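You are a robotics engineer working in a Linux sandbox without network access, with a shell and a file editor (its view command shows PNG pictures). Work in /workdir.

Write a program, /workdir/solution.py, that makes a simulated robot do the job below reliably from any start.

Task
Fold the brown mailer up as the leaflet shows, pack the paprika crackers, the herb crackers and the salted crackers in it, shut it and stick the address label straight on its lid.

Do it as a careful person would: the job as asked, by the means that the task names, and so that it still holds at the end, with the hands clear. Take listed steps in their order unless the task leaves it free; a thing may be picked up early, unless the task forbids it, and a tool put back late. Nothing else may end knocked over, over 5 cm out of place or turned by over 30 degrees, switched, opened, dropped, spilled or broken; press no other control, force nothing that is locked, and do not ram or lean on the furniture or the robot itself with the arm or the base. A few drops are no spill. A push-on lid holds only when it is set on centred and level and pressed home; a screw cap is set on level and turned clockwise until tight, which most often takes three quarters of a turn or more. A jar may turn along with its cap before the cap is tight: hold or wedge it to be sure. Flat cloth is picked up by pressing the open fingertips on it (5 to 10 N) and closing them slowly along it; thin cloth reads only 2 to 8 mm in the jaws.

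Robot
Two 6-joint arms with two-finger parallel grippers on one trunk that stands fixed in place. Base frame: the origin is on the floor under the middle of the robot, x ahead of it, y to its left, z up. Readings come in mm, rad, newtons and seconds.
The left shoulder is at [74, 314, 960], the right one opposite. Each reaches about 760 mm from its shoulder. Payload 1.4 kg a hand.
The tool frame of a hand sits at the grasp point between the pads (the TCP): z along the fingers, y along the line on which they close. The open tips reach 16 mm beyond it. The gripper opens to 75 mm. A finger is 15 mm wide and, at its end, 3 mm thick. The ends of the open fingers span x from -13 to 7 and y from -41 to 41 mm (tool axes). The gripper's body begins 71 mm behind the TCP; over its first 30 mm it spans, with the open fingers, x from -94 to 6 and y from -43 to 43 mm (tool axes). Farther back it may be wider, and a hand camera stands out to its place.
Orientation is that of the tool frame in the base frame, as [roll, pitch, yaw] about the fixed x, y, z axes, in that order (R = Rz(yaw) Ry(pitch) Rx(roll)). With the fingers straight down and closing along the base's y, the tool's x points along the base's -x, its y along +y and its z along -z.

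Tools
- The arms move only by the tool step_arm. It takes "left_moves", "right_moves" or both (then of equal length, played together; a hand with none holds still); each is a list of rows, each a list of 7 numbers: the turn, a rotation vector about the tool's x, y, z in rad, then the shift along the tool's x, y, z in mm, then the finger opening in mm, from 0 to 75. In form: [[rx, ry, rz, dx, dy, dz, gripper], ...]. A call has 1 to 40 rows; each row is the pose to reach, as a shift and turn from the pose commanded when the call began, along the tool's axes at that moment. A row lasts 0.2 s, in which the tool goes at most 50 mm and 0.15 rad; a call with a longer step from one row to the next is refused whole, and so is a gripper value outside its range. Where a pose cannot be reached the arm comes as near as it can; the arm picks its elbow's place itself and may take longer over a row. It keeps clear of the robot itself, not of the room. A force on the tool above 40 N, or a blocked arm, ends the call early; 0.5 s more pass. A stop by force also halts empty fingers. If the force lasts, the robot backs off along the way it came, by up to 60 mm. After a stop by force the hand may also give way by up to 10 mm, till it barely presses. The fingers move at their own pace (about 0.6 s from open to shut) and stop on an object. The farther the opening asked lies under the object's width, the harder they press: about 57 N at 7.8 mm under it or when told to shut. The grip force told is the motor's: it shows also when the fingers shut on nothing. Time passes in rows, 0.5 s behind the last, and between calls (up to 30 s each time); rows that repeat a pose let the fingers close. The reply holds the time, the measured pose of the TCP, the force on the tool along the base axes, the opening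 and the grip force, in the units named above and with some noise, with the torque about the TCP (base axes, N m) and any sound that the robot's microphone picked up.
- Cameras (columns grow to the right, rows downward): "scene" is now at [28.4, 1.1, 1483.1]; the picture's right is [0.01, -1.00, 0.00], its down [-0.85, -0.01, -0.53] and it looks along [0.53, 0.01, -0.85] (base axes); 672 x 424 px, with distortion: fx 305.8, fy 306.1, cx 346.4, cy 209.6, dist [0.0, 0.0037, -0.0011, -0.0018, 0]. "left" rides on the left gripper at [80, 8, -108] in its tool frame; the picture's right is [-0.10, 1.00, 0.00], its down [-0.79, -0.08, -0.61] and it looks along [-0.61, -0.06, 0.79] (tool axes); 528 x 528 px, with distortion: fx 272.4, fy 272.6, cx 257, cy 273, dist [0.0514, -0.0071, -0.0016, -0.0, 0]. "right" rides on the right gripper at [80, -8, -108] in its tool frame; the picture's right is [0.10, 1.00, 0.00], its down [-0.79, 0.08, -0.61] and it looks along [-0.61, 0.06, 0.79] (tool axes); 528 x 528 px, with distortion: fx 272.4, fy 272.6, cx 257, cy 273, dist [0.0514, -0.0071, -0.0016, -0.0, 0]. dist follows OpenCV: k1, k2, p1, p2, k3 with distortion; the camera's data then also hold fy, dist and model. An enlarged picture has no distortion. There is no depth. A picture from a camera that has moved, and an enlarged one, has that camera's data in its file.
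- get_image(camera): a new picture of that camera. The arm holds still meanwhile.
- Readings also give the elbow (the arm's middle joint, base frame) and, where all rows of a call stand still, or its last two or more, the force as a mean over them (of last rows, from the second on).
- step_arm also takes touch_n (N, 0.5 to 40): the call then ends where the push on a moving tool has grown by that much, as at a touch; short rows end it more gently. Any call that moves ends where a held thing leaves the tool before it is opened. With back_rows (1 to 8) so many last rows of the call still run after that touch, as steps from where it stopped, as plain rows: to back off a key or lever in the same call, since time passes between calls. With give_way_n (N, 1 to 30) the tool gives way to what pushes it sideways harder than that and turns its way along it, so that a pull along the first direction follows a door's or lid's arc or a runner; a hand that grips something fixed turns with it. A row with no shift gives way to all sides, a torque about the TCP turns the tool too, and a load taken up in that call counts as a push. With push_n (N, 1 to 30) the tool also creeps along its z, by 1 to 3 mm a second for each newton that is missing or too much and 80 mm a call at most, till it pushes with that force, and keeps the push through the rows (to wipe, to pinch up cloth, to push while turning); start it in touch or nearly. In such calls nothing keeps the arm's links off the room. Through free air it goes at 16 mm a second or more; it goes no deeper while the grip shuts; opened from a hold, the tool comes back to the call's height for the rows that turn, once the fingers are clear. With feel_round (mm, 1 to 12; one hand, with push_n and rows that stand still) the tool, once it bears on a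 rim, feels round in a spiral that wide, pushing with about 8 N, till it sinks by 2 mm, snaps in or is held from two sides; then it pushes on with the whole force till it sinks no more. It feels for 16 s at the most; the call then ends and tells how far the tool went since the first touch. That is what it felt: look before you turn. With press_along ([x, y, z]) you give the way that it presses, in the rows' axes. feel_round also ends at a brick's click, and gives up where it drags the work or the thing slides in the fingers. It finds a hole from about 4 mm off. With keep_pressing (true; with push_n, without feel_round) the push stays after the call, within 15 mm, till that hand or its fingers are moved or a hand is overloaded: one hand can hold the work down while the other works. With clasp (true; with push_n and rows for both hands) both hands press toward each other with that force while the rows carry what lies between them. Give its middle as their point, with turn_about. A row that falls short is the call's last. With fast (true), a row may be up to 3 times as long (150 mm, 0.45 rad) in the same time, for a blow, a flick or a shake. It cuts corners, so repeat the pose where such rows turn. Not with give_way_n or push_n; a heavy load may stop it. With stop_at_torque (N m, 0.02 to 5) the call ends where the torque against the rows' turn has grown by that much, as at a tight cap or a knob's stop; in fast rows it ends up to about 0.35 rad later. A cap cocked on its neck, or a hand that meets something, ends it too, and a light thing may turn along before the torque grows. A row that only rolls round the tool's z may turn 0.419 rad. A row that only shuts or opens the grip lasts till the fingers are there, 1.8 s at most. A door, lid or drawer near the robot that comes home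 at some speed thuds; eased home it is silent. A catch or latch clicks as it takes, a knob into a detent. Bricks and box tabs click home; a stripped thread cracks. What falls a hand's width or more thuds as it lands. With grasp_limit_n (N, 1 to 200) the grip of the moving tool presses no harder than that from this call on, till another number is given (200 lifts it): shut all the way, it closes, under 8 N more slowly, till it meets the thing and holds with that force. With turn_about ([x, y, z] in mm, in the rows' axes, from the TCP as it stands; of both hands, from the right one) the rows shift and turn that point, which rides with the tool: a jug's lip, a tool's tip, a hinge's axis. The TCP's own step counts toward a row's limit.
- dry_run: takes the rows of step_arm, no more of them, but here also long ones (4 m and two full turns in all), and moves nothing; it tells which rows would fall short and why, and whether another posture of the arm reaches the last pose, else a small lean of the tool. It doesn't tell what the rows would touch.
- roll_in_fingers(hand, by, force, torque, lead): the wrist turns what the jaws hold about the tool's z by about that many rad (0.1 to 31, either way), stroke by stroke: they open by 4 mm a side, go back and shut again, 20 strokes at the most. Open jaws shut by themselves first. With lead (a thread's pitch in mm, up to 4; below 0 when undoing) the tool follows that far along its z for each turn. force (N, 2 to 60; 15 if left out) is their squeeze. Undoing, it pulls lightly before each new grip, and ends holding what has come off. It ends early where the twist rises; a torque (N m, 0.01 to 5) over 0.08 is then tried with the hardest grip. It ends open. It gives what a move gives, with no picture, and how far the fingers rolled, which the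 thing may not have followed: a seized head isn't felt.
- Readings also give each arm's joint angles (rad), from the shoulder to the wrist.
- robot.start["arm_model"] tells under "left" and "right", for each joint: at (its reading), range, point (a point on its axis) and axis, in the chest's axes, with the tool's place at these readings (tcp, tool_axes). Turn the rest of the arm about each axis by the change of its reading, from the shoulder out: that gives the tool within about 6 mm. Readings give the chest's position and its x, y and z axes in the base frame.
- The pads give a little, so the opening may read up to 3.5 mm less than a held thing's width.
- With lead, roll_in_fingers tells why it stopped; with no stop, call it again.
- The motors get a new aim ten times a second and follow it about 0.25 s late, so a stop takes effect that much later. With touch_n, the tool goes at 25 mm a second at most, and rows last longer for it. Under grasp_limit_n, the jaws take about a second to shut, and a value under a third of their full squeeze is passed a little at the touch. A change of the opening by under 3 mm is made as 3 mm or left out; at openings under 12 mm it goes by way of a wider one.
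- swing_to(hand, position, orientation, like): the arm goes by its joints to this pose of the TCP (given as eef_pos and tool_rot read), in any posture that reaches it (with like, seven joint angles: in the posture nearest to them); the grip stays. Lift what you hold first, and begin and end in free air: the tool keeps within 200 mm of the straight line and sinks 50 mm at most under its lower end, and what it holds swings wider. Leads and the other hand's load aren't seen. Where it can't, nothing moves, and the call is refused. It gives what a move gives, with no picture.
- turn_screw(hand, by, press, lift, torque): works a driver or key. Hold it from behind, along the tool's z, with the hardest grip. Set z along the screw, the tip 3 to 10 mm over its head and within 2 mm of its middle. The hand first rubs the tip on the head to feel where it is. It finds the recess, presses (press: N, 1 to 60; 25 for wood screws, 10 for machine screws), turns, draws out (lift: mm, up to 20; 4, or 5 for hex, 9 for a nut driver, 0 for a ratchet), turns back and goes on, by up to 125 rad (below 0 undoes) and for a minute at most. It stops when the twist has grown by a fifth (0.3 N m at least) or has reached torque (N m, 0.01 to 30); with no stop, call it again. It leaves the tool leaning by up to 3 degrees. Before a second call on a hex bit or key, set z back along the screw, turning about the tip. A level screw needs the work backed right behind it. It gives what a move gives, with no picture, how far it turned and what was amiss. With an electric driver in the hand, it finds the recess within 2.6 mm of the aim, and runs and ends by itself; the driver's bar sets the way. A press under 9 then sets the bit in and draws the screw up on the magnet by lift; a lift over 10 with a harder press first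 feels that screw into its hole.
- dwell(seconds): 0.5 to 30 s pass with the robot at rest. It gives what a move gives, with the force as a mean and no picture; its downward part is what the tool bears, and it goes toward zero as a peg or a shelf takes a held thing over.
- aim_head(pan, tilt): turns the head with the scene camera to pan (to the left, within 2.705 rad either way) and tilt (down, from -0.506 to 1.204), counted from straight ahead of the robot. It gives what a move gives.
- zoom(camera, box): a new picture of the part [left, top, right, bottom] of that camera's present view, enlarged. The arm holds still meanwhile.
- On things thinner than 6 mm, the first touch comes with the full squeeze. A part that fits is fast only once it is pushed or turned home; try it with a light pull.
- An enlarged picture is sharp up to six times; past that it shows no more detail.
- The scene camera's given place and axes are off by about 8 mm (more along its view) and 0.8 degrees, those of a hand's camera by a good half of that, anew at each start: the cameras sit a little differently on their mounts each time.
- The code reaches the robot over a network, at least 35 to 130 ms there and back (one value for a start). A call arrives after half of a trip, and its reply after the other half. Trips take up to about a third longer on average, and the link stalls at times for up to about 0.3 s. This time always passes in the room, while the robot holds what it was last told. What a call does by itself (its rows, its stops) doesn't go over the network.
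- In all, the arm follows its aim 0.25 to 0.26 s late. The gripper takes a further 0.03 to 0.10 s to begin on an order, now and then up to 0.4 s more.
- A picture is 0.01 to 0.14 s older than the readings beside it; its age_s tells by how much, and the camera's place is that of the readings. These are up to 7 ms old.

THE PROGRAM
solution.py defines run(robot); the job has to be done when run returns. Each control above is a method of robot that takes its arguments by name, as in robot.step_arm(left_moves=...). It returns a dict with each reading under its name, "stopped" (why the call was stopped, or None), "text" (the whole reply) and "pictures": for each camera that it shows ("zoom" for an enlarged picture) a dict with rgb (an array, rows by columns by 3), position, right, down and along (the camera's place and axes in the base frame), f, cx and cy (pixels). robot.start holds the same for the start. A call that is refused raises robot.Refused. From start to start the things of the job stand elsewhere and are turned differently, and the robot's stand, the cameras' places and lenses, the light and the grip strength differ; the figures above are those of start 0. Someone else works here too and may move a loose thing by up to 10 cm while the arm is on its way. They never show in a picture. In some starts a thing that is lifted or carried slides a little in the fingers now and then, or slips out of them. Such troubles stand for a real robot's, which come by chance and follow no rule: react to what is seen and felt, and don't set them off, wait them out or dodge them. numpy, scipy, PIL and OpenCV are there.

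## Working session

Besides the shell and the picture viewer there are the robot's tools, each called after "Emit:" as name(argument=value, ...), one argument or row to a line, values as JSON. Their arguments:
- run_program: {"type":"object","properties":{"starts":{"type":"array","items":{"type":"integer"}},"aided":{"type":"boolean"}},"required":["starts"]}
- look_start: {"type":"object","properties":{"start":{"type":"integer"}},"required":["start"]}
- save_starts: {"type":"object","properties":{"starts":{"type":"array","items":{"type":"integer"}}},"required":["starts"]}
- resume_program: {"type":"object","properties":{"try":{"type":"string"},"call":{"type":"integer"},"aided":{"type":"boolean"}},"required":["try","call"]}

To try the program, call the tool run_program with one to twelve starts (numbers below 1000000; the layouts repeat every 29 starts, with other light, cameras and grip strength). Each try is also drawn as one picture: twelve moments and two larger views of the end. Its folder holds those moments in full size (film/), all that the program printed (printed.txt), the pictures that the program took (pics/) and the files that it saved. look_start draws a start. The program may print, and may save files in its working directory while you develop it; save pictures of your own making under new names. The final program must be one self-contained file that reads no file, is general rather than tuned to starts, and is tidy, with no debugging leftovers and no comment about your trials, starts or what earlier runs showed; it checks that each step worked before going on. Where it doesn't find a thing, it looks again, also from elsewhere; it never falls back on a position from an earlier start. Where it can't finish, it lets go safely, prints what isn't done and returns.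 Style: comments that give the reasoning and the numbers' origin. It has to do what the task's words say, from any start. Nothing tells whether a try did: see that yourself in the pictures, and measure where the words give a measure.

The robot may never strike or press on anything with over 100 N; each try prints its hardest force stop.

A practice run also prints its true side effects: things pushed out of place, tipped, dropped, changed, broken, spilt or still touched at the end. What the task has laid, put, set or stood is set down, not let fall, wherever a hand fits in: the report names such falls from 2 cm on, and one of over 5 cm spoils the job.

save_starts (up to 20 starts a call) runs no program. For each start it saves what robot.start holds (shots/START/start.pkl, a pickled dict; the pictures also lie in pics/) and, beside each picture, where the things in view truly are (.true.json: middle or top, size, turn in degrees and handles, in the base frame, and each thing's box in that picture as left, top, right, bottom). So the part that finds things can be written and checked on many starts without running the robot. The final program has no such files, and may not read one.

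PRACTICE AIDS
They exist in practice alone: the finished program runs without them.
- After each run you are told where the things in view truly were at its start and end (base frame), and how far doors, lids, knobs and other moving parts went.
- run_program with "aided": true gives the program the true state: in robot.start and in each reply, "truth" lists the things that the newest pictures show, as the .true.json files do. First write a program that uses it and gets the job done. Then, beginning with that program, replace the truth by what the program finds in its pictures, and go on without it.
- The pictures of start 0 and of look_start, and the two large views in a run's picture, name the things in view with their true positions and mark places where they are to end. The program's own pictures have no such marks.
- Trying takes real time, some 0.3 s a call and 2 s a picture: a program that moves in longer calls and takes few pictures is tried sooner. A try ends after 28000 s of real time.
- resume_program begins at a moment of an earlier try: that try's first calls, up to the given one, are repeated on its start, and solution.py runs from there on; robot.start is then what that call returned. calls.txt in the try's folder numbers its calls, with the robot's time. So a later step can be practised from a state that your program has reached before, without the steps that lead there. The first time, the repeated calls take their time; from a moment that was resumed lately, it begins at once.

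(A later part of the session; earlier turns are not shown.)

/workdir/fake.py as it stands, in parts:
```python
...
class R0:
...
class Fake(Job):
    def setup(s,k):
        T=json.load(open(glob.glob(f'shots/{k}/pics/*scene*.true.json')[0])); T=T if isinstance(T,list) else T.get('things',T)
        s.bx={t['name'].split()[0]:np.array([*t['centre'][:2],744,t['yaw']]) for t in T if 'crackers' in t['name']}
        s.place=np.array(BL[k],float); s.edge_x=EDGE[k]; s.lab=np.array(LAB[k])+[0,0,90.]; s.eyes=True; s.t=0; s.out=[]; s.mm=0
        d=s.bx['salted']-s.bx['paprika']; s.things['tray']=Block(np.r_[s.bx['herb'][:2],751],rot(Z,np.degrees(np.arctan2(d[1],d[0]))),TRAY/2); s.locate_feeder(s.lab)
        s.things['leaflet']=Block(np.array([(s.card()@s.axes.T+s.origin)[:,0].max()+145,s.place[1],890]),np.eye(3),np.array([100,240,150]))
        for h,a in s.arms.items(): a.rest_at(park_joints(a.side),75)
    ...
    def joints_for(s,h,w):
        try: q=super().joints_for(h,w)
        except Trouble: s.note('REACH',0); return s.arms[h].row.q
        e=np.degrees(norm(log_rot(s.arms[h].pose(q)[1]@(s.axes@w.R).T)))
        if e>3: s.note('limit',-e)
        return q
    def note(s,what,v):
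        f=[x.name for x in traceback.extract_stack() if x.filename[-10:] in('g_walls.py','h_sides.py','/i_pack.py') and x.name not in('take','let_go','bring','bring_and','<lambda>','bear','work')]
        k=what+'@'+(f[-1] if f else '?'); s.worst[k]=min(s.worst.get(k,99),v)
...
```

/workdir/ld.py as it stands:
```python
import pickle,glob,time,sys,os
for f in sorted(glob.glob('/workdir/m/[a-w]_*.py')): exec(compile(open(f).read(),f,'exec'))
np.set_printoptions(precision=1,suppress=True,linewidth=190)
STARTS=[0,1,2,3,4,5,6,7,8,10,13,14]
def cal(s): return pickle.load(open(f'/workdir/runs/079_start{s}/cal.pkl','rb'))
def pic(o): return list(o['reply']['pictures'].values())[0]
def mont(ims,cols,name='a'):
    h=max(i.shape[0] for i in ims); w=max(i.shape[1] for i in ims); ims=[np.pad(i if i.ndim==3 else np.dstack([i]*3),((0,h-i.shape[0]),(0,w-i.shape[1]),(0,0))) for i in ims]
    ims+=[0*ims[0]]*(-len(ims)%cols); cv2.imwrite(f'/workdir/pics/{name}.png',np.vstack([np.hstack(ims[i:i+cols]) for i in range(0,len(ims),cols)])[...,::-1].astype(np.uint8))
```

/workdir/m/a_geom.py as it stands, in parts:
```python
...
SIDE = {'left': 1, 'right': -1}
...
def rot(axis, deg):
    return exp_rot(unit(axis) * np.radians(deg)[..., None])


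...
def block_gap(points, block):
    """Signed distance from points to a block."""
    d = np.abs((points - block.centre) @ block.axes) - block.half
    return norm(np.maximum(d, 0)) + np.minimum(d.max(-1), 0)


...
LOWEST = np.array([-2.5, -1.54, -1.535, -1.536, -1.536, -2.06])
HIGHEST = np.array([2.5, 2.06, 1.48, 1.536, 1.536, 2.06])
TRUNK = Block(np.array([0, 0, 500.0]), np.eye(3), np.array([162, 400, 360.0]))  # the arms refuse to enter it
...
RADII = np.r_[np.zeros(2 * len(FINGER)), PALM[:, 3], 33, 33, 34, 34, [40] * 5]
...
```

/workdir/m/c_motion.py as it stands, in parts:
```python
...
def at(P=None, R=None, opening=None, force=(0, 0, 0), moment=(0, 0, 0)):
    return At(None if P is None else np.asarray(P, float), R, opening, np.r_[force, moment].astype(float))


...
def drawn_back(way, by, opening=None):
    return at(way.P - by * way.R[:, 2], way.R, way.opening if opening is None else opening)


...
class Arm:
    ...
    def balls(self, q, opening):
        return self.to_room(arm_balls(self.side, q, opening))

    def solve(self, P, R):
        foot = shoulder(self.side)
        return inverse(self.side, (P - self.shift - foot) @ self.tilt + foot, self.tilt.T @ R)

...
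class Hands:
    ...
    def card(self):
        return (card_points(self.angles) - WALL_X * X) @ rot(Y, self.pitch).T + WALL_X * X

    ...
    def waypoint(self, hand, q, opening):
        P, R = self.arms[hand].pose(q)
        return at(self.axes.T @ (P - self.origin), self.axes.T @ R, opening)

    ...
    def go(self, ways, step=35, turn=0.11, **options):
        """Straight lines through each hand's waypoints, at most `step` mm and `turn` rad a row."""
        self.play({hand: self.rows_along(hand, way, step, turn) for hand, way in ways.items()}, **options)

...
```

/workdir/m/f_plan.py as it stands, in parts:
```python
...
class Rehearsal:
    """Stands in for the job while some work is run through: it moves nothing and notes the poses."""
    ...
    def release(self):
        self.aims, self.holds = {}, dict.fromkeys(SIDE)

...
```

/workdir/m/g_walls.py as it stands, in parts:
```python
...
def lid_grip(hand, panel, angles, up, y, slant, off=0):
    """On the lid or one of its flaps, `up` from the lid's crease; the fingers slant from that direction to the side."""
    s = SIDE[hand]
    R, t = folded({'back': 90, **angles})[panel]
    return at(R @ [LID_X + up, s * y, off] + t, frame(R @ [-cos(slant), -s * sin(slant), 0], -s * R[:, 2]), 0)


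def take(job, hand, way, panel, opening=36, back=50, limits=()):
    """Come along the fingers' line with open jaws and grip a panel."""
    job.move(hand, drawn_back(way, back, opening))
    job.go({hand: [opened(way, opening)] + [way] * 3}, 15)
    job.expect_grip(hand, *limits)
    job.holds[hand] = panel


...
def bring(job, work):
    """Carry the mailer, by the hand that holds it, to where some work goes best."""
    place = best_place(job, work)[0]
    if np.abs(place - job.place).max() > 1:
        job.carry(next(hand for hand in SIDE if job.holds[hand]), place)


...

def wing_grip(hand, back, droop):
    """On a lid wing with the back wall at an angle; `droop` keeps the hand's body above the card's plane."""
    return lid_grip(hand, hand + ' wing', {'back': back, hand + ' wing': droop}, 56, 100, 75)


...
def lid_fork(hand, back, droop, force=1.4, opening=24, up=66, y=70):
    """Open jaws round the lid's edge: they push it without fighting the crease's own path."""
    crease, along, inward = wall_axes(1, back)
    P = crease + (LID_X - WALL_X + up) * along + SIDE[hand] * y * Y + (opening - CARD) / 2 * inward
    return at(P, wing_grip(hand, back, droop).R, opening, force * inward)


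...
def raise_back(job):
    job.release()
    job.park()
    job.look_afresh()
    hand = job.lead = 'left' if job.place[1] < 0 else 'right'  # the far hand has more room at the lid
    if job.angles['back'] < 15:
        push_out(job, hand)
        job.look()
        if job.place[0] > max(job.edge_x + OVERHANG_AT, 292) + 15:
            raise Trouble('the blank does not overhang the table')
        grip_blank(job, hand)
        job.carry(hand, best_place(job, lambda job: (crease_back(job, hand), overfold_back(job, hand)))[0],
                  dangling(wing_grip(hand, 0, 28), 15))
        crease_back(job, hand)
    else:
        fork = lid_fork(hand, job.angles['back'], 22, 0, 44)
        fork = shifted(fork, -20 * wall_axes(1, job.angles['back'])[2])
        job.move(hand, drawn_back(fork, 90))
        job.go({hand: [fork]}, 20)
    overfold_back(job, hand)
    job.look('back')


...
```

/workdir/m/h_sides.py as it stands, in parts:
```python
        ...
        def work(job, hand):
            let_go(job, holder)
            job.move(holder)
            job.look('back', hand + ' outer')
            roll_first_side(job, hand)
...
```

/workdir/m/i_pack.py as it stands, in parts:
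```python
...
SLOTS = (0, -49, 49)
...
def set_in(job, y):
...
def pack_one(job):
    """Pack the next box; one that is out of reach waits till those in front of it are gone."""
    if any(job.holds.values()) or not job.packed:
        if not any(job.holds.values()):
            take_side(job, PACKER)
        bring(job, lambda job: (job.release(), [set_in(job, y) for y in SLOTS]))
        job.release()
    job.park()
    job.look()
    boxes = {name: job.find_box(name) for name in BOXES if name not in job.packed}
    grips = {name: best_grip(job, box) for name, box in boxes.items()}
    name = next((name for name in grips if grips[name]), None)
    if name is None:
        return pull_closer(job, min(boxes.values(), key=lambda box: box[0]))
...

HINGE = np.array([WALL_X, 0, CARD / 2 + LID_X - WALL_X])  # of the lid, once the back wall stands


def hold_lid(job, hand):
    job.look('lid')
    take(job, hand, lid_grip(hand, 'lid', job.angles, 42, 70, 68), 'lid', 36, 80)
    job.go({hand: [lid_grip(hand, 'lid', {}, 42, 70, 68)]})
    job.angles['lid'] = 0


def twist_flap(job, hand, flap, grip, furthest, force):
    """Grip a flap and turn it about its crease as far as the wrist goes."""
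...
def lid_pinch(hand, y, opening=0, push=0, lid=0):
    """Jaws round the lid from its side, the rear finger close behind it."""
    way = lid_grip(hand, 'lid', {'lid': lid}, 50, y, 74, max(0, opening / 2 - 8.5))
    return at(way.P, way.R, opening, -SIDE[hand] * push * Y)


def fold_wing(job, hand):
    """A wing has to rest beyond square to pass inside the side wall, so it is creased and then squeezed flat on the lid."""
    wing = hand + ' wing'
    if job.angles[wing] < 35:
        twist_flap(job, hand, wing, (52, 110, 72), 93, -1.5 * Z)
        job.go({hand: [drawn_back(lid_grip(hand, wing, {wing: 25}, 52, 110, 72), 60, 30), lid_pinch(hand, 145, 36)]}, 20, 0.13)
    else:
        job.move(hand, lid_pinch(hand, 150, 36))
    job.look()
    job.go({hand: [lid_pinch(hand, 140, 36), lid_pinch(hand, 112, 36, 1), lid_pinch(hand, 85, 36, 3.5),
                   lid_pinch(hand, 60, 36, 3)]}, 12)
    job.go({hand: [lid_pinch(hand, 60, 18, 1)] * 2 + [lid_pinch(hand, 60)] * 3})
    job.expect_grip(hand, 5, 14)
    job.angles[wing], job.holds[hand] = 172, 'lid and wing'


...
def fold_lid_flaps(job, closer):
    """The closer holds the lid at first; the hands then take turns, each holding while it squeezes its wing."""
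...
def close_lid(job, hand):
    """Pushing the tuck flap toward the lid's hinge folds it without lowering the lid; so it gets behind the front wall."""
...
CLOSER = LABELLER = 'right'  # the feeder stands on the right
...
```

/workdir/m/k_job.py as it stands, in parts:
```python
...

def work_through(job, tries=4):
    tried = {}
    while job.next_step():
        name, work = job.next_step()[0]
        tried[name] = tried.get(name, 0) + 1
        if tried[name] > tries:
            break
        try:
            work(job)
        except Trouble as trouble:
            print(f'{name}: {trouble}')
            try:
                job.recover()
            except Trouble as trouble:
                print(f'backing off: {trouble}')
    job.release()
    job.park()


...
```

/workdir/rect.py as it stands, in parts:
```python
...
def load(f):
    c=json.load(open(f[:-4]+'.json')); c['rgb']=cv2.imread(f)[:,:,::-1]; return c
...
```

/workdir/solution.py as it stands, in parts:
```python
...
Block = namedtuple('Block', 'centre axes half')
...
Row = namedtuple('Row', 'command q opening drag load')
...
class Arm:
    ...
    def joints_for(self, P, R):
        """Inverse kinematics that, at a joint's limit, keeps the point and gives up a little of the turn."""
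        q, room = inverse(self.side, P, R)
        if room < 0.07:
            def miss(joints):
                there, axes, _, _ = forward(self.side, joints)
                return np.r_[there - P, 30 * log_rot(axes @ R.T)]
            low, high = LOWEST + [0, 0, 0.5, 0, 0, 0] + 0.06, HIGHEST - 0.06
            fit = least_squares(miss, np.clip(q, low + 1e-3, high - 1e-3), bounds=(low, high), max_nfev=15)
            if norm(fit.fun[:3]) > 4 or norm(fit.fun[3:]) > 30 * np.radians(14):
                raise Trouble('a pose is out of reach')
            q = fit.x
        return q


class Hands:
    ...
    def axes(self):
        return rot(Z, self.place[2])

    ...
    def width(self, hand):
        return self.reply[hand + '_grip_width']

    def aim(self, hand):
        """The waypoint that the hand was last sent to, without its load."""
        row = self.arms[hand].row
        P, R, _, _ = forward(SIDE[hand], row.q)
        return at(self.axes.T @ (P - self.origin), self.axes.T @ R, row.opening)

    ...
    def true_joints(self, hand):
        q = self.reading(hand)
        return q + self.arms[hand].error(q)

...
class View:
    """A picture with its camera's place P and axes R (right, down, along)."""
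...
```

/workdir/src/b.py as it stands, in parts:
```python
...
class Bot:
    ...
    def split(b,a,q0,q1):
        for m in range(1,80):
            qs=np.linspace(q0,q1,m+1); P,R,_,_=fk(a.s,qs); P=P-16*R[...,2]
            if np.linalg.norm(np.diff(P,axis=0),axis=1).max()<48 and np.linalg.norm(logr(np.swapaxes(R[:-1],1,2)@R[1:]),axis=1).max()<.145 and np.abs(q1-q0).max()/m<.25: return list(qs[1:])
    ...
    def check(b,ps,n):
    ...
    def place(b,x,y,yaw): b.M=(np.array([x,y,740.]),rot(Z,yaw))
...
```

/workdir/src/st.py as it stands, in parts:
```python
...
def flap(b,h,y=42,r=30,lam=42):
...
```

```bash
cd /workdir; cat f1.txt f2.txt | cut -c1-230; cat mk.sh; grep -n "pickle\|open(" src/*.py | head
```

```text
== layout 0 (451, -2, 13) edge 335 label (492, -350, -90)
  raise back wall  57s+ 2 [267 l:j3=0.15@19/25 r:feeder=2@16] ->(480,-46,20) feeder@overfold_back=2
  raise front wall  24s+ 1 ->(480,-16,20) ->(440,-16,-10)
  fold left ears i  29s+ 3 ->(420,-36,0)
  fold right ears   40s+ 4 ->(420,-6,0)
  raise left side  30s+ 1 ->(430,-106,-15)
  roll first side   52s+ 1 ->(420,13,0)
  roll secon side   41s+ 1 ->(420,33,0)
  pack crack box 3   7s+ 0 PULL
  fold lid's flaps  92s+ 4 [67 l:j2=0.20@24/79] ->(420,43,5)
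  stick label on  48s+ 4 feeder@peel_label=-3 limit@stick_label=-4
  total 555 s + cpu 30
== layout 1 (408, -48, -3) edge 285 label (424, -404, -94)
  raise back wall  56s+ 2 [265 l:j3=0.02@19/25] ->(410,-18,10)
  raise front wall  23s+ 2 ->(380,-8,0)
  fold left ears i  29s+ 5 ->(420,-28,0)
  fold right ears   42s+ 5 ->(470,-18,-10)
  raise left side  29s+ 2 ->(450,-98,-15)
  raise right side  30s+ 2 ->(410,-8,-20)
  roll first side   52s+ 2 ->(410,-8,0)
  fold lid's flaps  92s+ 3 ->(420,-8,0)
  stick label on  48s+ 2 feeder@peel_label=-2 limit@stick_label=-5
  total 544 s + cpu 35
== layout 2 (477, 116, 8) edge 335 label (420, -218, -96)
  raise back wall  58s+ 2 [116 l:j5=0.13@14/25] ->(480,96,-20) limit@push_out=-7
  raise front wall  25s+ 1 ->(420,106,-10) ->(410,96,10)
  fold right ears   31s+ 4 ->(420,96,0)
  fold left ears i  42s+ 3 ->(460,86,10)
  raise left side  17s+ 0 ->(440,86,20)
  raise right side  31s+ 1 ->(440,206,20)
  roll first side   52s+ 2 [437 r:j5=-0.05@4/30] ->(450,136,20)
  pack crack box 3   7s+ 0 PULL
  fold lid's flaps  94s+ 4 [985 l:j3=0.12@54/79 r:j3=0.08@49/79 r:feeder=-15@0] ->(440,36,10) limit@hold_lid=-11 feeder@prepare_lid=-15 feeder@fold_lid_flaps=-15 feeder@twist_flap=-14 feeder@fold_wing=-16 feeder@leave_lid=-12
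  stick label on  46s+ 2 feeder@peel_label=-1
  total 546 s + cpu 31
== layout 3 (434, -57, 4) edge 285 label (426, -414, -91)
  raise back wall  57s+ 2 [155 l:j3=0.11@19/25] ->(460,-57,20)
  raise front wall  24s+ 1 ->(430,-57,15) ->(430,-57,-10)
  fold left ears i  30s+ 4 ->(420,-77,0)
  fold right ears   39s+ 3 ->(470,-57,-10) feeder@push_ear=-3
  raise left side  30s+ 2 ->(360,-117,10)
  raise right side  30s+ 3 ->(360,-7,-10)
  roll first side   52s+ 2 ->(420,13,0)
  fold lid's flaps  92s+ 4 ->(420,-7,0)
  stick label on  48s+ 4 feeder@peel_label=-4 limit@stick_label=-5
  total 547 s + cpu 36
== layout 4 (426, 41, -11) edge 285 label (426, -313, -87)
  raise back wall  57s+ 2 [114 r:jE=0.11@1/25] ->(420,81,-10)
  raise front wall  23s+ 2 ->(420,81,10)
  fold right ears   30s+ 4 ->(420,81,0)
  fold left ears i  42s+ 4 ->(450,-9,5)
  raise left side  17s+ 0 ->(450,-9,10)
  raise right side  30s+ 2 ->(450,121,15)
  roll first side   52s+ 2 ->(410,71,10)
  fold lid's flaps  92s+ 4 [286 l:j3=0.07@54/79 r:jE=0.15@65/79]
  stick label on  47s+ 2 feeder@peel_label=-1
  total 530 s + cpu 36
== layout 5 (450, -120, 0) edge 285 label (442, -450, -90)
  raise back wall  58s+ 1 [275 r:j5=0.07@14/25 card:tray=9 card:leaflet=9] ->(480,-124,20)
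  raise front wall  24s+ 1 [68 r:j2=0.16@4/9] ->(370,-134,5) ->(380,-144,-10)
  fold left ears i  31s+ 3 ->(390,-154,5)
  fold right ears   43s+ 4 ->(390,-144,5) [132 r:feeder=7@1] ->(360,-134,0)
  raise left side  31s+ 2 ->(380,-224,-20)
  roll first side   53s+ 2 [269 r:feeder=-1@2] [158 l:j5=0.09@5/30] ->(380,-104,-10)
  fold lid's flaps  94s+ 3 ->(440,-14,0)
  stick label on  48s+ 2 feeder@peel_label=-3 limit@stick_label=-3
  total 545 s + cpu 31
== layout 6 (477, 101, 15) edge 335 label (455, -264, -96)
  raise back wall  59s+ 2 [80 r:j3=0.18@19/25] ->(480,61,-20) limit@push_out=-11
  raise front wall  25s+ 1 ->(420,71,-10) ->(420,71,10)
  fold right ears   29s+ 3 ->(420,81,0)
  fold left ears i  41s+ 3 ->(470,41,10)
  raise left side  17s+ 0 ->(440,41,20)
  raise right side  30s+ 1 ->(440,161,20)
  roll first side   51s+ 1 [112 r:j5=0.13@5/30] [66 l:tray=10@3] ->(430,131,20)
  pack crack box 3   7s+ 0 PULL
  fold lid's flaps  95s+ 4 [988 r:feeder=-21@49] ->(410,1,0) limit@hold_lid=-8 feeder@prepare_lid=-14 feeder@fold_lid_flaps=-14 feeder@twist_flap=-14 feeder@fold_wing=-21 feeder@leave_lid=-21
  stick label on  47s+ 3 feeder@peel_label=-2 limit@stick_label=-6
  total 546 s + cpu 30
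== layout 7 (409, -101, 22) edge 285 label (401, -464, -95)
  raise back wall  57s+ 2 [114 l:jE=0.11@1/25] ->(420,-81,10)
  raise front wall  23s+ 1 ->(420,-81,-10)
  fold left ears i  30s+ 3 ->(370,-91,-5)
  fold right ears   43s+ 4 ->(460,-91,-10)
  raise left side  29s+ 2 ->(400,-91,0)
  raise right side  29s+ 1 ->(400,-21,0)
  roll first side   52s+ 2 [83 l:tray=10@3] ->(410,-71,-10)
  pack crack box 2   8s+ 0 PULL
  pack crack box 3   9s+ 0 PULL
  fold lid's flaps  92s+ 4 ->(440,-11,0)
  stick label on  49s+ 3 feeder@peel_label=-4 limit@stick_label=-3
  total 571 s + cpu 33
== layout 8 (393, -52, 4) edge 235 label (392, -450, -90)
  raise back wall  57s+ 2 [154 l:j3=0.12@19/25] ->(340,-152,0) trunk@overfold_back=14
  raise front wall  24s+ 2 ->(400,-92,10) ->(400,-92,-10)
  fold left ears i  29s+ 4 ->(400,-122,0)
  fold right ears   42s+ 5 ->(460,-92,-10)
  raise left side  30s+ 2 ->(340,-152,0)
  raise right side  31s+ 2 ->(490,-22,5)
  roll first side   52s+ 3 [114 l:j5=0.19@5/30 l:tray=10@3] ->(410,-72,-10)
  fold lid's flaps  93s+ 4 ->(440,-12,0)
  stick label on  49s+ 4 feeder@peel_label=-3 limit@stick_label=-3
  total 547 s + cpu 39
== layout 9 (451, 20, -8) edge 335 label (443, -384, -73)
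  raise back wall  57s+ 2 [112 r:jE=0.11@1/25] ->(480,10,-20)
  raise front wall  24s+ 1 ->(480,10,15)
  fold right ears   30s+ 4 ->(480,10,-10)
  fold left ears i  42s+ 4 ->(420,-30,0)
  raise left side  18s+ 0 ->(430,-30,20)
  raise right side  30s+ 1 ->(430,60,20)
  roll first side   52s+ 1 ->(410,10,0)
  fold lid's flaps  93s+ 4 [62 ] ->(400,10,0)
  stick label on  48s+ 3 feeder@peel_label=-4 limit@stick_label=-8 trunk@stick_label=10
  total 532 s + cpu 31
== layout 10 (350, -6, 4) edge 235 label (378, -371, -82)
  raise back wall  56s+ 3 [500 l:j3=0.06@19/25 l:leaflet=6@1 r:feeder=12@16 card:tray=8] ->(340,4,0) trunk@overfold_back=14
  raise front wall  24s+ 3 ->(380,-6,10) ->(380,-6,0)
  fold left ears i  30s+ 5 ->(430,-56,10)
  fold right ears   42s+ 5 ->(470,-26,-10)
  raise left side  30s+ 2 ->(360,-86,-30)
  raise right side  31s+ 3 ->(450,44,-25)
  roll first side   54s+ 3 ->(440,64,10)
  fold lid's flaps  93s+ 3 ->(440,24,5)
  stick label on  47s+ 2 feeder@peel_label=-2
  total 550 s + cpu 41
== layout 11 (387, -7, 13) edge 285 label (411, -412, -89)
  raise back wall  56s+ 2 [261 l:j3=0.02@19/25] ->(410,-17,10)
  raise front wall  23s+ 2 ->(410,-17,-5)
  fold left ears i  29s+ 5 ->(390,-67,-5)
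  fold right ears   43s+ 5 ->(470,-37,-10)
  raise left side  30s+ 1 ->(420,-77,10)
  raise right side  30s+ 1 ->(470,23,10)
  roll first side   53s+ 2 ->(460,-57,-10)
  roll secon side   41s+ 2 ->(460,-27,-10)
  pack crack box 3   8s+ 0 PULL
  fold lid's flaps  93s+ 5 ->(420,-7,0)
  stick label on  48s+ 3 feeder@peel_label=-4 limit@stick_label=-5
  total 554 s + cpu 36
== layout 12 (426, 37, 7) edge 285 label (386, -326, -77)
  raise back wall  57s+ 2 [158 r:jE=0.08@1/25] ->(420,46,-10)
  raise front wall  23s+ 2 ->(420,46,10)
  fold right ears   30s+ 3 ->(420,36,0) feeder@push_ear=3
  fold left ears i  41s+ 6 ->(450,-3,5)
  raise left side  17s+ 1 ->(450,-3,10)
  raise right side  30s+ 3 ->(460,116,10)
  roll first side   52s+ 2 ->(380,56,10)
  pack crack box 2   7s+ 0 PULL
  pack crack box 3   9s+ 0 PULL
  fold lid's flaps  94s+ 4 [296 l:j2=0.04@24/79 r:j3=0.18@65/79] ->(400,76,10)
  stick label on  47s+ 2 feeder@peel_label=-2 limit@stick_label=-3
  total 557 s + cpu 37
== layout 13 (455, -81, -6) edge 335 label (481, -458, -88)
  raise back wall  58s+ 1 [96 r:j5=0.16@14/25] ->(480,-81,20)
  raise front wall  24s+ 1 ->(420,-81,10) ->(420,-81,-10)
  fold left ears i  29s+ 3 ->(410,-111,0)
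  fold right ears   40s+ 3 ->(400,-81,0)
  raise left side  30s+ 1 ->(410,-141,10)
  raise right side  30s+ 1 ->(410,-21,10)
  roll first side   53s+ 1 [110 l:j5=0.20@5/30 l:tray=10@3] ->(410,-71,-10)
  pack crack box 3   8s+ 0 PULL
  fold lid's flaps  92s+ 3 ->(440,-11,0)
  stick label on  48s+ 2 feeder@peel_label=-3 limit@stick_label=-3
  total 561 s + cpu 26
== layout 14 (468, 118, 5) edge 335 label (422, -237, -91)
  raise back wall  59s+ 2 [95 l:j5=0.17@14/25] ->(480,78,-20) limit@push_out=-3
  raise front wall  24s+ 1 ->(420,98,-10) ->(410,88,10)
  fold right ears   30s+ 4 ->(420,88,0)
  fold left ears i  44s+ 3 ->(490,38,35)
  raise left side  17s+ 0 ->(490,58,30)
  raise right side  32s+ 1 ->(440,188,20)
  roll first side   52s+ 1 [257 r:j5=0.03@4/30] ->(430,128,20)
  pack crack box 3   8s+ 0 PULL
  fold lid's flaps  99s+ 4 [987 r:feeder=-21@45] ->(420,-2,0) limit@hold_lid=-8 feeder@prepare_lid=-14 feeder@fold_lid_flaps=-14 feeder@twist_flap=-14 feeder@fold_wing=-21 feeder@leave_lid=-21
  stick label on  47s+ 2 feeder@peel_label=-1 limit@stick_label=-5
  total 552 s + cpu 30
cat src/k.py src/box.py src/vis0.py src/b.py src/plan.py src/st.py src/$1.py > solution.py
python3 fake.py $2 2>&1 | tail -4 | cut -c1-200; grep -E 'THING|ARMS|BODY|TABLE|MOVE|place|plan' /tmp/fk/log.txt
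src/b.py:1:import pickle
src/b.py:3:LOG=open('log.txt','w')
src/b.py:102:        b.rec.append((b.n,pickle.dumps(dict(arm={h:a.__dict__ for h,a in b.arm.items()},M=b.M,ang=getattr(b,'ang',{})))))
src/b.py:103:        pickle.dump(b.rec,open('rec.pkl','wb'))
src/b.py:105:        b.rec=[r for r in pickle.load(open(f'/workdir/runs/{run}/rec.pkl','rb')) if r[0]<=n]; d=pickle.loads(b.rec[-1][1])
src/b.py:122:    b.scene=View(pickle.load(open('/workdir/shots/5/start.pkl','rb'))['pictures']['scene'])
src/e2.py:29:    pickle.dump((robot.start,log),open('cal.pkl','wb'))
src/e7.py:36:    pickle.dump(out,open('probe.pkl','wb'))
src/lib0.py:1:import numpy as np, json, time, pickle
src/lib2.py:1:LOG=open('log.txt','w')
```

```bash
cd /workdir; cat > t8.py <<'EOF'
import sys; sys.argv=['x']; src=open('fake.py').read().split('for k in (range(15)')[0]; exec(src)
j=Fake(R0(2)); j.setup(2)
j.angles.update({k:90 for k in j.angles if 'wing' not in k and k not in('lid','tuck')}); 
j.holds['right']='lid'; j.place=np.array([420,0,0.]); j.arms['right'].row=j.arms['right'].row._replace(q=j.joints_for('right',lid_grip('right','lid',{},42,70,68)),opening=0)
r=Rehearsal(j); fold_lid_flaps(r,'right'); n1=len(r.moments); close_lid(r,'right'); print(n1,len(r.moments))
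def rooms(pl,lo=0,hi=999):
    A=rot(Z,pl[2]); O=np.r_[pl[:2],740]; o=[]
    for h in SIDE:
        idx=[i for i,m in enumerate(r.moments) if h in m and lo<=i<hi]; W=[r.moments[i][h] for i in idx]
        q,room=j.arms[h].solve(O+np.array([w.P for w in W])@A.T,A@np.array([w.R for w in W])); i=room.argmin(); m=np.minimum(q[i]-LOWEST,HIGHEST-q[i])
        B=j.arms[h].balls(q,[w.opening for w in W]); g=(block_gap(B,j.things['feeder'])-RADII).min(); t=(block_gap(B,TRUNK)-RADII).min()
        o.append((room[i],m.argmin() if m.min()<=room[i]+1e-6 else 9,idx[i],g,t))
    return o
for y in (0,60,120,160,200,240):
  for x in (380,420,460,500):
    best=max(((min(o[0][0],o[1][0]),yaw,o) for yaw in range(-30,61,5) for o in [rooms(np.array([x,y,yaw]),0,n1)]),key=lambda t:t[0])
    o=best[2]; print(x,y,best[1],'L %.2f j%d@%d tr%d'%(o[0][0],o[0][1],o[0][2],o[0][4]),'R %.2f j%d@%d fd%d tr%d'%o[1])
for i,m in enumerate(r.moments[:n1]): print(i,*['%s %s z%s'%(h[0],w.P.round(),w.R[:,2].round(1)) for h,w in m.items()]) if i%3==0 else 0
EOF
python3 t8.py
```

```text
65 79
380 0 0 L 0.11 j3@54 tr71 R 0.15 j2@42 fd-21 tr88
420 0 0 L 0.24 j4@64 tr102 R 0.25 j4@44 fd-21 tr104
460 0 0 L 0.08 j9@1 tr124 R 0.25 j4@44 fd-21 tr128
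500 0 5 L -0.37 j9@1 tr144 R -0.85 j9@31 fd-14 tr162
380 60 5 L -0.07 j5@64 tr57 R 0.25 j4@49 fd-21 tr94
420 60 10 L 0.08 j3@54 tr71 R 0.25 j4@44 fd-21 tr119
460 60 5 L 0.13 j5@64 tr114 R 0.25 j4@49 fd-14 tr139
500 60 5 L -0.30 j9@1 tr140 R -0.09 j9@31 fd-14 tr165
380 120 15 L -0.28 j5@64 tr32 R 0.25 j4@49 fd0 tr106
420 120 15 L -0.06 j5@64 tr60 R 0.14 j9@31 fd4 tr128
460 120 10 L -0.17 j5@64 tr106 R -0.30 j9@55 fd4 tr149
500 120 10 L -0.04 j5@64 tr131 R -1.27 j9@55 fd4 tr153
380 160 20 L -0.49 j5@64 tr24 R 0.18 j9@55 fd22 tr112
420 160 15 L -0.45 j5@64 tr74 R -0.38 j9@55 fd20 tr131
460 160 15 L -0.27 j5@64 tr101 R -1.31 j9@55 fd23 tr145
500 160 10 L -0.37 j5@64 tr131 R -2.37 j9@55 fd23 tr140
380 200 20 L -0.74 j5@64 tr24 R -0.73 j9@55 fd59 tr112
420 200 20 L -0.56 j5@64 tr64 R -1.56 j9@55 fd63 tr137
460 200 15 L -0.55 j5@64 tr102 R -2.52 j9@55 fd61 tr128
500 200 15 L -0.41 j5@64 tr125 R -3.57 j9@55 fd65 tr131
380 240 25 L -0.82 j5@64 tr11 R -2.01 j9@55 fd107 tr110
420 240 20 L -0.76 j5@64 tr64 R -2.87 j9@55 fd102 tr122
460 240 20 L -0.61 j5@64 tr98 R -3.83 j9@55 fd98 tr124
500 240 15 L -0.67 j3@13 tr126 R -4.89 j9@55 fd95 tr125
0 r [ 57. -70. 101.] z[-0.   0.9 -0.4]
3 r [ 57. -70. 101.] z[-0.   0.9 -0.4] l [ 50.  42. 198.] z[ 0.2 -0.7 -0.7]
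6 r [ 57. -70. 101.] z[-0.   0.9 -0.4] l [ 34.  42. 188.] z[ 0.6 -0.7 -0.5]
9 r [ 57. -70. 101.] z[-0.   0.9 -0.4] l [ 30.  42. 182.] z[ 0.7 -0.7 -0.3]
12 r [ 57. -70. 101.] z[-0.   0.9 -0.4] l [ 15.  72. 216.] z[ 0.5 -0.7 -0.6]
15 r [ 57. -70. 101.] z[-0.   0.9 -0.4] l [ 50. 109. 111.] z[ 0.3 -0.9 -0.3]
18 r [ 57. -70. 101.] z[-0.   0.9 -0.4] l [ 35.  97. 111.] z[ 0.8 -0.4 -0.3]
21 r [ 57. -70. 101.] z[-0.   0.9 -0.4] l [ 33.  91. 111.] z[ 0.9 -0.2 -0.3]
24 r [ 57. -70. 101.] z[-0.   0.9 -0.4] l [  4. 127. 125.] z[ 0.8 -0.6 -0.3]
27 r [ 57. -70. 101.] z[-0.   0.9 -0.4] l [ 47. 112. 109.] z[-0.  -1.  -0.3]
30 r [  57. -140.  129.] z[-0.   0.9 -0.4] l [ 57.  60. 109.] z[-0.  -1.  -0.3]
33 r [  50. -109.  111.] z[ 0.3  0.9 -0.3] l [ 57.  60. 109.] z[-0.  -1.  -0.3]
36 r [ 35. -97. 111.] z[ 0.8  0.4 -0.3] l [ 57.  60. 109.] z[-0.  -1.  -0.3]
39 r [ 33. -91. 111.] z[ 0.9  0.2 -0.3] l [ 57.  60. 109.] z[-0.  -1.  -0.3]
42 r [   4. -127.  125.] z[ 0.8  0.6 -0.3] l [ 57.  60. 109.] z[-0.  -1.  -0.3]
45 r [  47. -112.  109.] z[-0.   1.  -0.3] l [ 57.  60. 109.] z[-0.  -1.  -0.3]
48 r [ 50. -90. 109.] z[-0.   1.  -0.3] l [ 57.  60. 109.] z[-0.  -1.  -0.3]
51 r [  50. -150.  109.] z[-0.   1.  -0.3] l [ 36.  60. 105.] z[ 0.1 -1.  -0.3]
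54 r [  50. -150.  109.] z[-0.   1.  -0.3] l [17. 60. 89.] z[ 0.2 -1.  -0.2]
57 r [-39. -12. 118.] z[ 0.1  0.3 -1. ] l [17. 60. 89.] z[ 0.2 -1.  -0.2]
60 r [-19. -12.  99.] z[ 0.4  0.3 -0.9] l [17. 60. 89.] z[ 0.2 -1.  -0.2]
63 l [ 39.  60. 106.] z[ 0.1 -1.  -0.3]
```

```bash
cd /workdir; grep -n "truth\|'now'\|wall top" src/b.py src/st.py src/box.py | cut -c1-260; head -12 runs/079_start0/calls.txt | cut -c1-150; tail -3 runs/079_start0/calls.txt | cut -c1-150; python3 - <<'EOF'
import pickle
d=pickle.load(open('/workdir/runs/079_start0/cal.pkl','rb'))
for k in ('brown mailer','brown mailer left front ear','brown mailer lid','address label','label feeder','herb crackers'): print(d['truth'].get(k))
print(list(d['truth'])); print({k:v for k,v in d['out'][8]['last'].items() if k!='text'})
EOF
```

```text
src/b.py:13:        b.r=robot; b.last=robot.start; b.M=M; b.n=0; b.rec=[]; b.edge=285; b.truth=[]; b.ang={}
src/b.py:86:        extra=[l[:150] for l in b.last['text'].split('\n') if l and not l.startswith(('left_','right_','time','chest','head','stops so','left joints','right joints','truth'))]
src/b.py:94:        b.truth=r.get('truth') or b.truth; o=[]; b.shown=getattr(b,'shown',{})
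src/b.py:95:        for t in r.get('truth',[]):
src/b.py:96:            if 'now' in t: k=''.join(w[0] for w in t['name'].split()[2:]); b.ang[k]=t['now']; v=np.array([t['now']]); tol=2.5
src/b.py:110:        t=[t for t in b.truth if t['name']=='brown mailer']
src/st.py:164:    t=[t for t in b.truth if t['name'].startswith(name)][0]; return b.M[1].T@(np.array(t['centre'])-b.M[0]),b.M[1].T@rot(Z,t['yaw'])
1 1.1 s aim_head
2 2.3 s swing_to
3 3.9 s swing_to
4 3.9 s get_image
5 4.0 s zoom
6 4.0 s zoom
7 4.1 s zoom
8 6.8 s step_arm
9 6.9 s get_image
10 9.9 s step_arm
11 9.9 s get_image
12 12.3 s step_arm
52 67.9 s get_image
53 72.7 s step_arm
54 72.7 s zoom
{'name': 'brown mailer', 'centre': [451.0, -2.0, 741.0], 'size': [196.0, 113.0, 3.0], 'yaw': -77.0, 'tilt': 0, 'foot_top_z': [740.0, 743.0]}
{'name': 'brown mailer left front ear', 'centre': [341.0, 95.0, 741.0], 'handles': [[340.0, 115.0, 741.0]], 'moves': 'turns', 'axis': [0.97, 0.23, 0.0], 'pivot': [345.0, 70.0, 741.0], 'now': -0.0, 'shut_open': [90.0, 0.0]}
{'name': 'brown mailer lid', 'centre': [616.0, 38.0, 741.0], 'moves': 'turns', 'axis': [0.23, -0.97, 0.0], 'pivot': [562.0, 25.0, 741.0], 'now': -0.0, 'shut_open': [90.0, 0.0]}
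{'name': 'address label', 'centre': [492.0, -350.0, 815.0], 'size': [60.0, 80.0, 0.0], 'yaw': -90.0, 'tilt': 0, 'foot_top_z': [814.0, 816.0]}
{'name': 'label feeder', 'centre': [535.0, -350.0, 777.0], 'size': [120.0, 118.0, 75.0], 'yaw': -90.0, 'tilt': 0, 'foot_top_z': [740.0, 815.0]}
{'name': 'herb crackers', 'centre': [508.0, 321.0, 753.0], 'size': [74.0, 42.0, 18.0], 'yaw': -92.0, 'tilt': 0, 'foot_top_z': [744.0, 762.0]}
['brown mailer', 'paprika crackers', 'brown mailer inside', 'herb crackers', 'salted crackers', 'address label', 'brown mailer front wall', 'brown mailer right front ear', 'brown mailer left front ear', 'brown mailer right outer wall', 'brown mailer right wall top', 'brown mailer right inner wall', 'brown mailer left outer wall', 'brown mailer left wall top', 'order tray', 'brown mailer back wall', 'brown mailer left inner wall', 'label feeder', 'brown mailer left back ear', 'brown mailer left lid wing', 'brown mailer right back ear', 'brown mailer lid', 'brown mailer tuck flap', 'brown mailer right lid wing']
{'stopped': None, 'time': 14.8, 'left_eef_pos': [549.8, 111.3, 829.3], 'left_tool_rot': [2.916, 0.266, 1.021], 'left_ft_force': [-2.2, 1.2, -0.9], 'left_moment': [0.01, -0.01, 0.01], 'left_grip_width': 75.0, 'left_finger_force': 0.0, 'left_joint angles': [0.354, 0.911, 0.0, 1.107, 0.948, 1.272, -1.71], 'left_elbow': [274.0, 220.9, 1122.0], 'right_eef_pos': [246.4, -390.6, 1015.6], 'right_tool_rot': [-3.138, 0.258, 3.138], 'right_ft_force': [1.0, -0.3, -0.2], 'right_moment': [0.0, 0.04, -0.02], 'right_grip_width': 75.0, 'right_finger_force': 0.0, 'right_joint angles': [-0.45, -0.3, 0.0, 1.922, 1.285, 1.463, -0.435], 'right_elbow': [8.1, -275.0, 1211.9], "left joints allow a turn about the tool's z of": [0.175, -1.222], 'chest position': [-0.0, -0.1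, 960.0], 'chest axes': [[1.0, 0.0, 0.0], [0.0, 1.0, 0.0], [0.0, 0.0, 1.0]], 'head pan, tilt': [-0.002, 1.031]}
```

```bash
cd /workdir; python3 - <<'EOF'
import re
p='m/i_pack.py'; s=open(p).read()
s=s.replace("""    take(job, hand, lid_grip(hand, 'lid', job.angles, 42, 70, 68), 'lid', 36, 80)
    job.go({hand: [lid_grip(hand, 'lid', {}, 42, 70, 68)]})""","""    take(job, hand, lid_grip(hand, 'lid', job.angles, 60, 72, 65), 'lid', 36, 80)
    job.go({hand: [lid_grip(hand, 'lid', {}, 60, 72, 65)]})""")
s=s.replace('''    """Jaws round the lid from its side, the rear finger close behind it."""
    way = lid_grip(hand, 'lid', {'lid': lid}, 50, y, 74, max(0, opening / 2 - 8.5))''','''    """Jaws round the lid from its side, the rear finger close behind it. The closer grips high enough for its
    camera to pass over the feeder, the other hand low enough to stay clear of the folding tuck flap."""
    up, y, slant = (62, y + 6, 65) if hand == CLOSER else (50, y, 74)
    way = lid_grip(hand, 'lid', {'lid': lid}, up, y, slant, max(0, opening / 2 - 8.5))''')
s=s.replace("""        twist_flap(job, hand, wing, (52, 110, 72), 93, -1.5 * Z)
        job.go({hand: [drawn_back(lid_grip(hand, wing, {wing: 25}, 52, 110, 72), 60, 30), lid_pinch(hand, 145, 36)]}, 20, 0.13)""","""        twist_flap(job, hand, wing, WING_GRIP, 93, -1.5 * Z)
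        job.go({hand: [drawn_back(lid_grip(hand, wing, {wing: 25}, *WING_GRIP), 60, 30), lid_pinch(hand, 145, 36)]}, 20, 0.13)""")
s=s.replace("""  # of the lid, once the back wall stands
""","""  # of the lid, once the back wall stands
WING_GRIP = 62, 110, 64  # up, y and slant for lid_grip
""")
s=s.replace("bring(job, lambda job: (job.release(), [set_in(job, y) for y in SLOTS]))","bring(job, lambda job: (job.release(), [set_in(job, y) for y in SLOTS], job.release(), hold_lid(job, CLOSER)))")
open(p,'w').write(s)
p='m/g_walls.py'; s=open(p).read()
s=s.replace("""    return at(P, wing_grip(hand, back, droop).R, opening, force * inward)""","""    R = wing_grip(hand, back, droop).R  # past upright, the wrist needs the fingers to point more downward
    return at(P, rot(inward, SIDE[hand] * 0.3 * max(0, back - 90)) @ R, opening, force * inward)""")
open(p,'w').write(s)
EOF
python3 - <<'EOF'
exec(open('/workdir/ld.py').read())
np.set_printoptions(precision=2)
print(lid_fork('left',141,-8).R[:,2], wing_grip('left',141,-8).R[:,2])
EOF
```

```text
[-0.09 -0.99 -0.1 ] [ 0.12 -0.96 -0.27]
```

```bash
cd /workdir; python3 - <<'EOF'
p='m/g_walls.py'; s=open(p).read()
s=s.replace("""    R = wing_grip(hand, back, droop).R  # past upright, the wrist needs the fingers to point more downward
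    return at(P, rot(inward, SIDE[hand] * 0.3 * max(0, back - 90)) @ R, opening, force * inward)""","""    slant = 75 - 0.3 * max(0, back - 90)  # past upright, the wrist needs the fingers to point more downward
    return at(P, wing_grip(hand, back, droop, slant).R, opening, force * inward)""")
s=s.replace("def wing_grip(hand, back, droop):","def wing_grip(hand, back, droop, slant=75):").replace("hand + ' wing': droop}, 56, 100, 75)","hand + ' wing': droop}, 56, 100, slant)")
open(p,'w').write(s)
EOF
cat > m/x_dev.py <<'EOF'
import pickle, sys, time, traceback, os
LOG=open('log.txt','w')
np.set_printoptions(precision=1,suppress=True,linewidth=200)
def log(*a): print(*a,file=LOG,flush=True)
NAMES={'front wall':'front','back wall':'back','lid':'lid','tuck flap':'tuck'}
for _h in SIDE: NAMES.update({f'{_h} {a}':f'{_h} {b}' for a,b in (('outer wall','outer'),('wall top','top'),('inner wall','inner'),('front ear','front ear'),('back ear','back ear'),('lid wing','wing'))})
def short(k): return ''.join(w[0] for w in k.split()) if ' ' in k else k[0].upper()
class Spy:
    def __init__(s,r): s.r=r; s.start=r.start; s.Refused=r.Refused; s.n=0; s.T={}; s.fresh={}; s.note(r.start)
    def note(s,rep):
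        s.fresh={t['name']:t for t in rep.get('truth',[])}; s.T.update(s.fresh)
    def __getattr__(s,name):
        f=getattr(s.r,name)
        def call(**k):
            s.n+=1; rep=f(**k); s.note(rep); return rep
        return call
def where():
    f=[x.name for x in traceback.extract_stack() if x.name not in('bring_and','<lambda>','work','go','play','send','run','work_through','look','dev_work','<module>','call','where','main','look_afresh')]
    return '/'.join(f[-2:])
class DevJob(Job):
    gauge=None; shown=None; looks=0
    def true_state(s,T=None):
        T=s.robot.T if T is None else T; m=T.get('brown mailer'); pl=None
        if m and s.gauge is not None:
            t0,c0=s.gauge; p=np.array([*m['centre'][:2],m['yaw']+90.]); pl=np.r_[c0[:2]+rot(Z,c0[2]-t0[2])[:2,:2]@(p-t0)[:2],(p[2]+c0[2]-t0[2]+90)%180-90]
        return pl,{NAMES[k[13:]]:float(t['now']) for k,t in T.items() if k[13:] in NAMES and 'now' in t}
    def changes(s):
        if s.gauge is None: return ''
        pl,a=s.true_state(); o=[]; s.shown=s.shown or {}
        for k,v in a.items():
            if abs(v-s.shown.get(k,0))>2.5: s.shown[k]=v; o.append('%s=%d'%(short(k),v))
        d=np.r_[((pl-s.place)[:2])@s.axes[:2,:2],pl[2]-s.place[2],s.robot.T['brown mailer']['tilt']]
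        if np.abs(d-s.shown.get('d',0)).max()>1.9: s.shown['d']=d; o.append('off(%d,%d,%d) tilt %d'%tuple(np.round(d)))
        for k,t in s.robot.T.items():
            if 'mailer' not in k and 'centre' in t:
                v=np.r_[t['centre'],t.get('yaw',0),t.get('tilt',0)]
                if k in s.shown and np.abs(v-s.shown[k]).max()>2.5:
                    m=s.robot.T['brown mailer']; l=rot(Z,m['yaw']+90).T@(v[:3]-[*m['centre'][:2],740]); o.append('%s(%d,%d,%d|%d,%d)'%(k.split()[0][:5],*l,(v[3]-m['yaw']+180)%180-90,v[4])); s.shown[k]=v
                s.shown.setdefault(k,v)
        return ' '.join(o)
    def send(s,rows,options):
        hs=list(rows); n=len(rows[hs[0]]); h0=len(s.heard)
        try: return super().send(rows,options)
        finally:
            o=[]
            for h in hs:
                w=s.waypoint(h,s.true_joints(h),0); a=s.aim(h); F=s.axes.T@s.reply[h+'_ft_force']
                o.append('%s(%d,%d,%d) e(%d,%d,%d) F(%d,%d,%d) w%.1f'%(h[0].upper(),*np.round(a.P),*np.round(w.P-a.P),*np.round(F),s.width(h)))
            if s.gauge is not None: log('%d %.0fs %s x%d'%(s.robot.n,s.reply['time'],where(),n),*o,s.changes(),s.heard[h0:],'STOP '+s.reply['stopped'][:90] if s.reply['stopped'] else '',*[k for k in s.reply if 'out of reach' in k])
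    def carry(s,hand,place,way=None): log('carry',hand,s.place,'->',np.array(place)); super().carry(hand,place,way)
    def survey(s):
        super().survey(); m=s.robot.T.get('brown mailer')
        if m: s.gauge=np.array([*m['centre'][:2],m['yaw']+90.]),s.place.copy(); log('gauge',*s.gauge,'table',s.table_z,s.edge_x,{k:b.centre for k,b in s.things.items()})
    def state(s):
        d={k:v for k,v in s.__dict__.items() if k not in('robot','arms','reply','things','scene')}
        d['arms']={h:{k:(tuple(v) if k=='row' else v) for k,v in a.__dict__.items()} for h,a in s.arms.items()}
        d['things']={k:tuple(b) for k,b in s.things.items()}; d['reply']={k:v for k,v in s.reply.items() if k not in('pictures','truth')}
        d['scene']=dict(s.scene.__dict__,rgb=None) if s.scene else None
        return pickle.loads(pickle.dumps(d))
    def restore(s,d):
        d=pickle.loads(pickle.dumps(d))
        for h,a in d.pop('arms').items(): s.arms[h].__dict__.update(a,row=Row(*a['row']))
        s.things={k:Block(*b) for k,b in d.pop('things').items()}; sc=d.pop('scene'); s.scene=View.__new__(View); s.scene.__dict__.update(sc); s.__dict__.update(d)
    def zoom_on(s,*a,**k):
        v=super().zoom_on(*a,**k); s.zooms=None; DevJob.last=v; return v
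    def record(s,kind,before,view,**more):
        with open('data.pkl','ab') as f: pickle.dump(dict(kind=kind,n=s.robot.n,where=where(),state=before,view=dict(view.__dict__),true=s.true_state(),fresh=s.true_state(s.robot.fresh),T=dict(s.robot.T),**more),f)
    def hand_view(s,hand):
        v=super().hand_view(hand); s.record('hand',s.state(),v,hand=hand); return v
    def look(s,*doubtful):
        before=s.state()
        if CFG.get('truth'):
            s.zoom_on(s.card()@s.axes.T+s.origin,35); pl,a=s.true_state(); s.record('look',before,DevJob.last,doubtful=doubtful)
            log(s.robot.n,'LOOK',where(),'place err',pl-s.place,' '.join('%s %d>%d'%(short(k),s.angles[k],v) for k,v in a.items() if abs(v-s.angles[k])>5))
            s.place=pl; s.angles.update(a)
        else:
            c=time.process_time()
            try: super().look(*doubtful)
            finally:
                s.record('look',before,DevJob.last,doubtful=doubtful,got=(s.place.copy(),dict(s.angles))); pl,a=s.true_state()
                if pl is not None: log(s.robot.n,'LOOK',where(),'%.1fs'%(time.process_time()-c),'moved',s.place-before['place'],'err',s.place-pl,' '.join('%s %d>%d(%d)'%(short(k),before['angles'][k],s.angles[k],v) for k,v in a.items() if abs(v-s.angles[k])>4 or k in doubtful))
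                else: log(s.robot.n,'LOOK',where(),'moved',s.place-before['place'],' '.join('%s %d>%d'%(short(k),before['angles'][k],v) for k,v in s.angles.items() if abs(v-before['angles'][k])>5 or k in doubtful))
    def next_step(s):
        out=super().next_step()
        def wrap(name,work):
            def dev_work(job):
                log('=====',name,'call',job.robot.n,'t %.0f'%job.reply['time'],'wall %.0f'%(time.time()-T0),job.place)
                with open('check.pkl','ab') as f: pickle.dump((job.robot.n,name,job.state(),dict(job.robot.T)),f)
                if name==CFG.get('until') or time.time()-T0>CFG.get('wall',1e9): raise Quit(name)
                try: work(job)
                except Trouble as t:
                    log('TROUBLE',name,t); job.troubles=getattr(job,'troubles',0)+1
                    if job.eyes: job.record('trouble',job.state(),job.zoom_on(job.card()@job.axes.T+job.origin,90))
                    if job.troubles>CFG.get('troubles',99): raise Quit(f'{name}: {t}')
                    raise
            return name,dev_work
        return [wrap(*x) for x in out]
class Quit(Exception): pass
def loads(path):
    with open(path,'rb') as f:
        while True:
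            try: yield pickle.load(f)
            except EOFError: return
def run(robot):
    global T0; T0=time.time(); spy=Spy(robot); job=DevJob(spy)
    for folder,call in CFG.get('resume',()):
        for n,name,d,T in loads(f'/workdir/runs/{folder}/check.pkl'):
            if n==call and abs(d['reply']['time']-robot.start.get('time',d['reply']['time']))<CFG.get('dt',3) and job.eyes is None: job.restore(d); spy.n=n; spy.T=dict(T,**spy.T); log('resumed',folder,n,name,robot.start.get('time'),d['reply']['time'])
    try: work_through(job,CFG.get('tries',4)); print('left:',[n for n,_ in job.next_step()][:1],'t %.0f wall %.0f'%(job.reply['time'],time.time()-T0))
    except Quit as q: print('quit at',q,'t %.0f wall %.0f'%(job.reply['time'],time.time()-T0))
    except Exception: log(traceback.format_exc()); print(traceback.format_exc()[-400:])
EOF
cat > mk.sh <<'EOF'
# usage: bash mk.sh "dict(...)"  -> dev build; no argument -> final build
cd /workdir
if [ -z "$1" ]; then cat m/[a-w]_*.py > solution.py; else (cat m/[a-w]_*.py; echo "CFG=$1"; cat m/x_dev.py) > solution.py; fi
python3 -c "exec(open('solution.py').read())" && wc -l solution.py
EOF
(python3 fake.py 2 6 14 0 > f1.txt 2>&1 &  python3 fake.py 1 4 12 10 > f2.txt 2>&1; wait); grep -E "layout|back wall|lid's|pack|total|Error|first" f1.txt f2.txt -h | cut -c1-200
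```

```text
== layout 2 (477, 116, 8) edge 335 label (420, -218, -96)
  raise back wall  58s+ 2 [92 r:jE=0.17@1/25] ->(450,96,-15) limit@push_out=-7
  roll first side   52s+ 1 [437 r:j5=-0.05@4/30] ->(450,136,20)
  pack crack box 1  30s+ 2 ->(430,136,10)
  pack crack box 3   7s+ 0 PULL
  fold lid's flaps  93s+ 4 [95 r:feeder=11@0] ->(410,6,0)
  total 547 s + cpu 29
== layout 6 (477, 101, 15) edge 335 label (455, -264, -96)
  raise back wall  58s+ 2 ->(430,61,-15) limit@push_out=-11
  roll first side   51s+ 1 [112 r:j5=0.13@5/30] [66 l:tray=10@3] ->(430,131,20)
  pack crack box 1  28s+ 1 ->(430,131,10)
  pack crack box 3   7s+ 0 PULL
  fold lid's flaps  93s+ 3 [93 r:feeder=11@0] ->(410,1,0)
  total 544 s + cpu 30
== layout 14 (468, 118, 5) edge 335 label (422, -237, -91)
  raise back wall  58s+ 2 [64 l:j5=0.17@14/25] ->(450,78,-20) limit@push_out=-3
  roll first side   52s+ 2 [257 r:j5=0.03@4/30] ->(430,128,20)
  pack crack box 1  28s+ 2 ->(430,128,10)
  pack crack box 3   8s+ 0 PULL
  fold lid's flaps  93s+ 4 [92 r:feeder=11@0] ->(420,-2,0)
  total 548 s + cpu 36
== layout 0 (451, -2, 13) edge 335 label (492, -350, -90)
  raise back wall  57s+ 1 ->(440,3,30)
  roll first side   52s+ 1 ->(420,13,0)
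  pack crack box 3   7s+ 0 PULL
  fold lid's flaps  91s+ 3 [62 r:feeder=13@44] ->(430,-36,0)
  total 555 s + cpu 26
== layout 1 (408, -48, -3) edge 285 label (424, -404, -94)
  raise back wall  57s+ 2 ->(430,-28,20)
  roll first side   52s+ 2 ->(450,-58,-10)
  fold lid's flaps  91s+ 3 ->(420,-18,0)
  total 545 s + cpu 30
== layout 4 (426, 41, -11) edge 285 label (426, -313, -87)
  raise back wall  57s+ 2 ->(380,81,-10)
  roll first side   52s+ 2 ->(410,71,10)
  fold lid's flaps  92s+ 4 [68 r:feeder=13@45] ->(420,-9,0)
  total 529 s + cpu 34
== layout 12 (426, 37, 7) edge 285 label (386, -326, -77)
  raise back wall  58s+ 2 ->(410,46,-15)
  roll first side   52s+ 2 ->(380,56,10)
  pack crack box 2   7s+ 0 PULL
  pack crack box 3   9s+ 0 PULL
  fold lid's flaps  93s+ 4 [65 r:feeder=13@44] ->(430,-33,0)
  total 554 s + cpu 34
== layout 10 (350, -6, 4) edge 235 label (378, -371, -82)
  raise back wall  57s+ 2 [81 ] ->(390,-6,30)
  roll first side   54s+ 3 ->(440,64,10)
  pack crack box 1  29s+ 2 ->(420,74,10)
  fold lid's flaps  92s+ 4 ->(440,-6,0)
  total 554 s + cpu 38
```

```bash
cd /workdir; bash mk.sh "dict(truth=1,troubles=0,tries=2,wall=1500)"
```

```text
2202 solution.py
```

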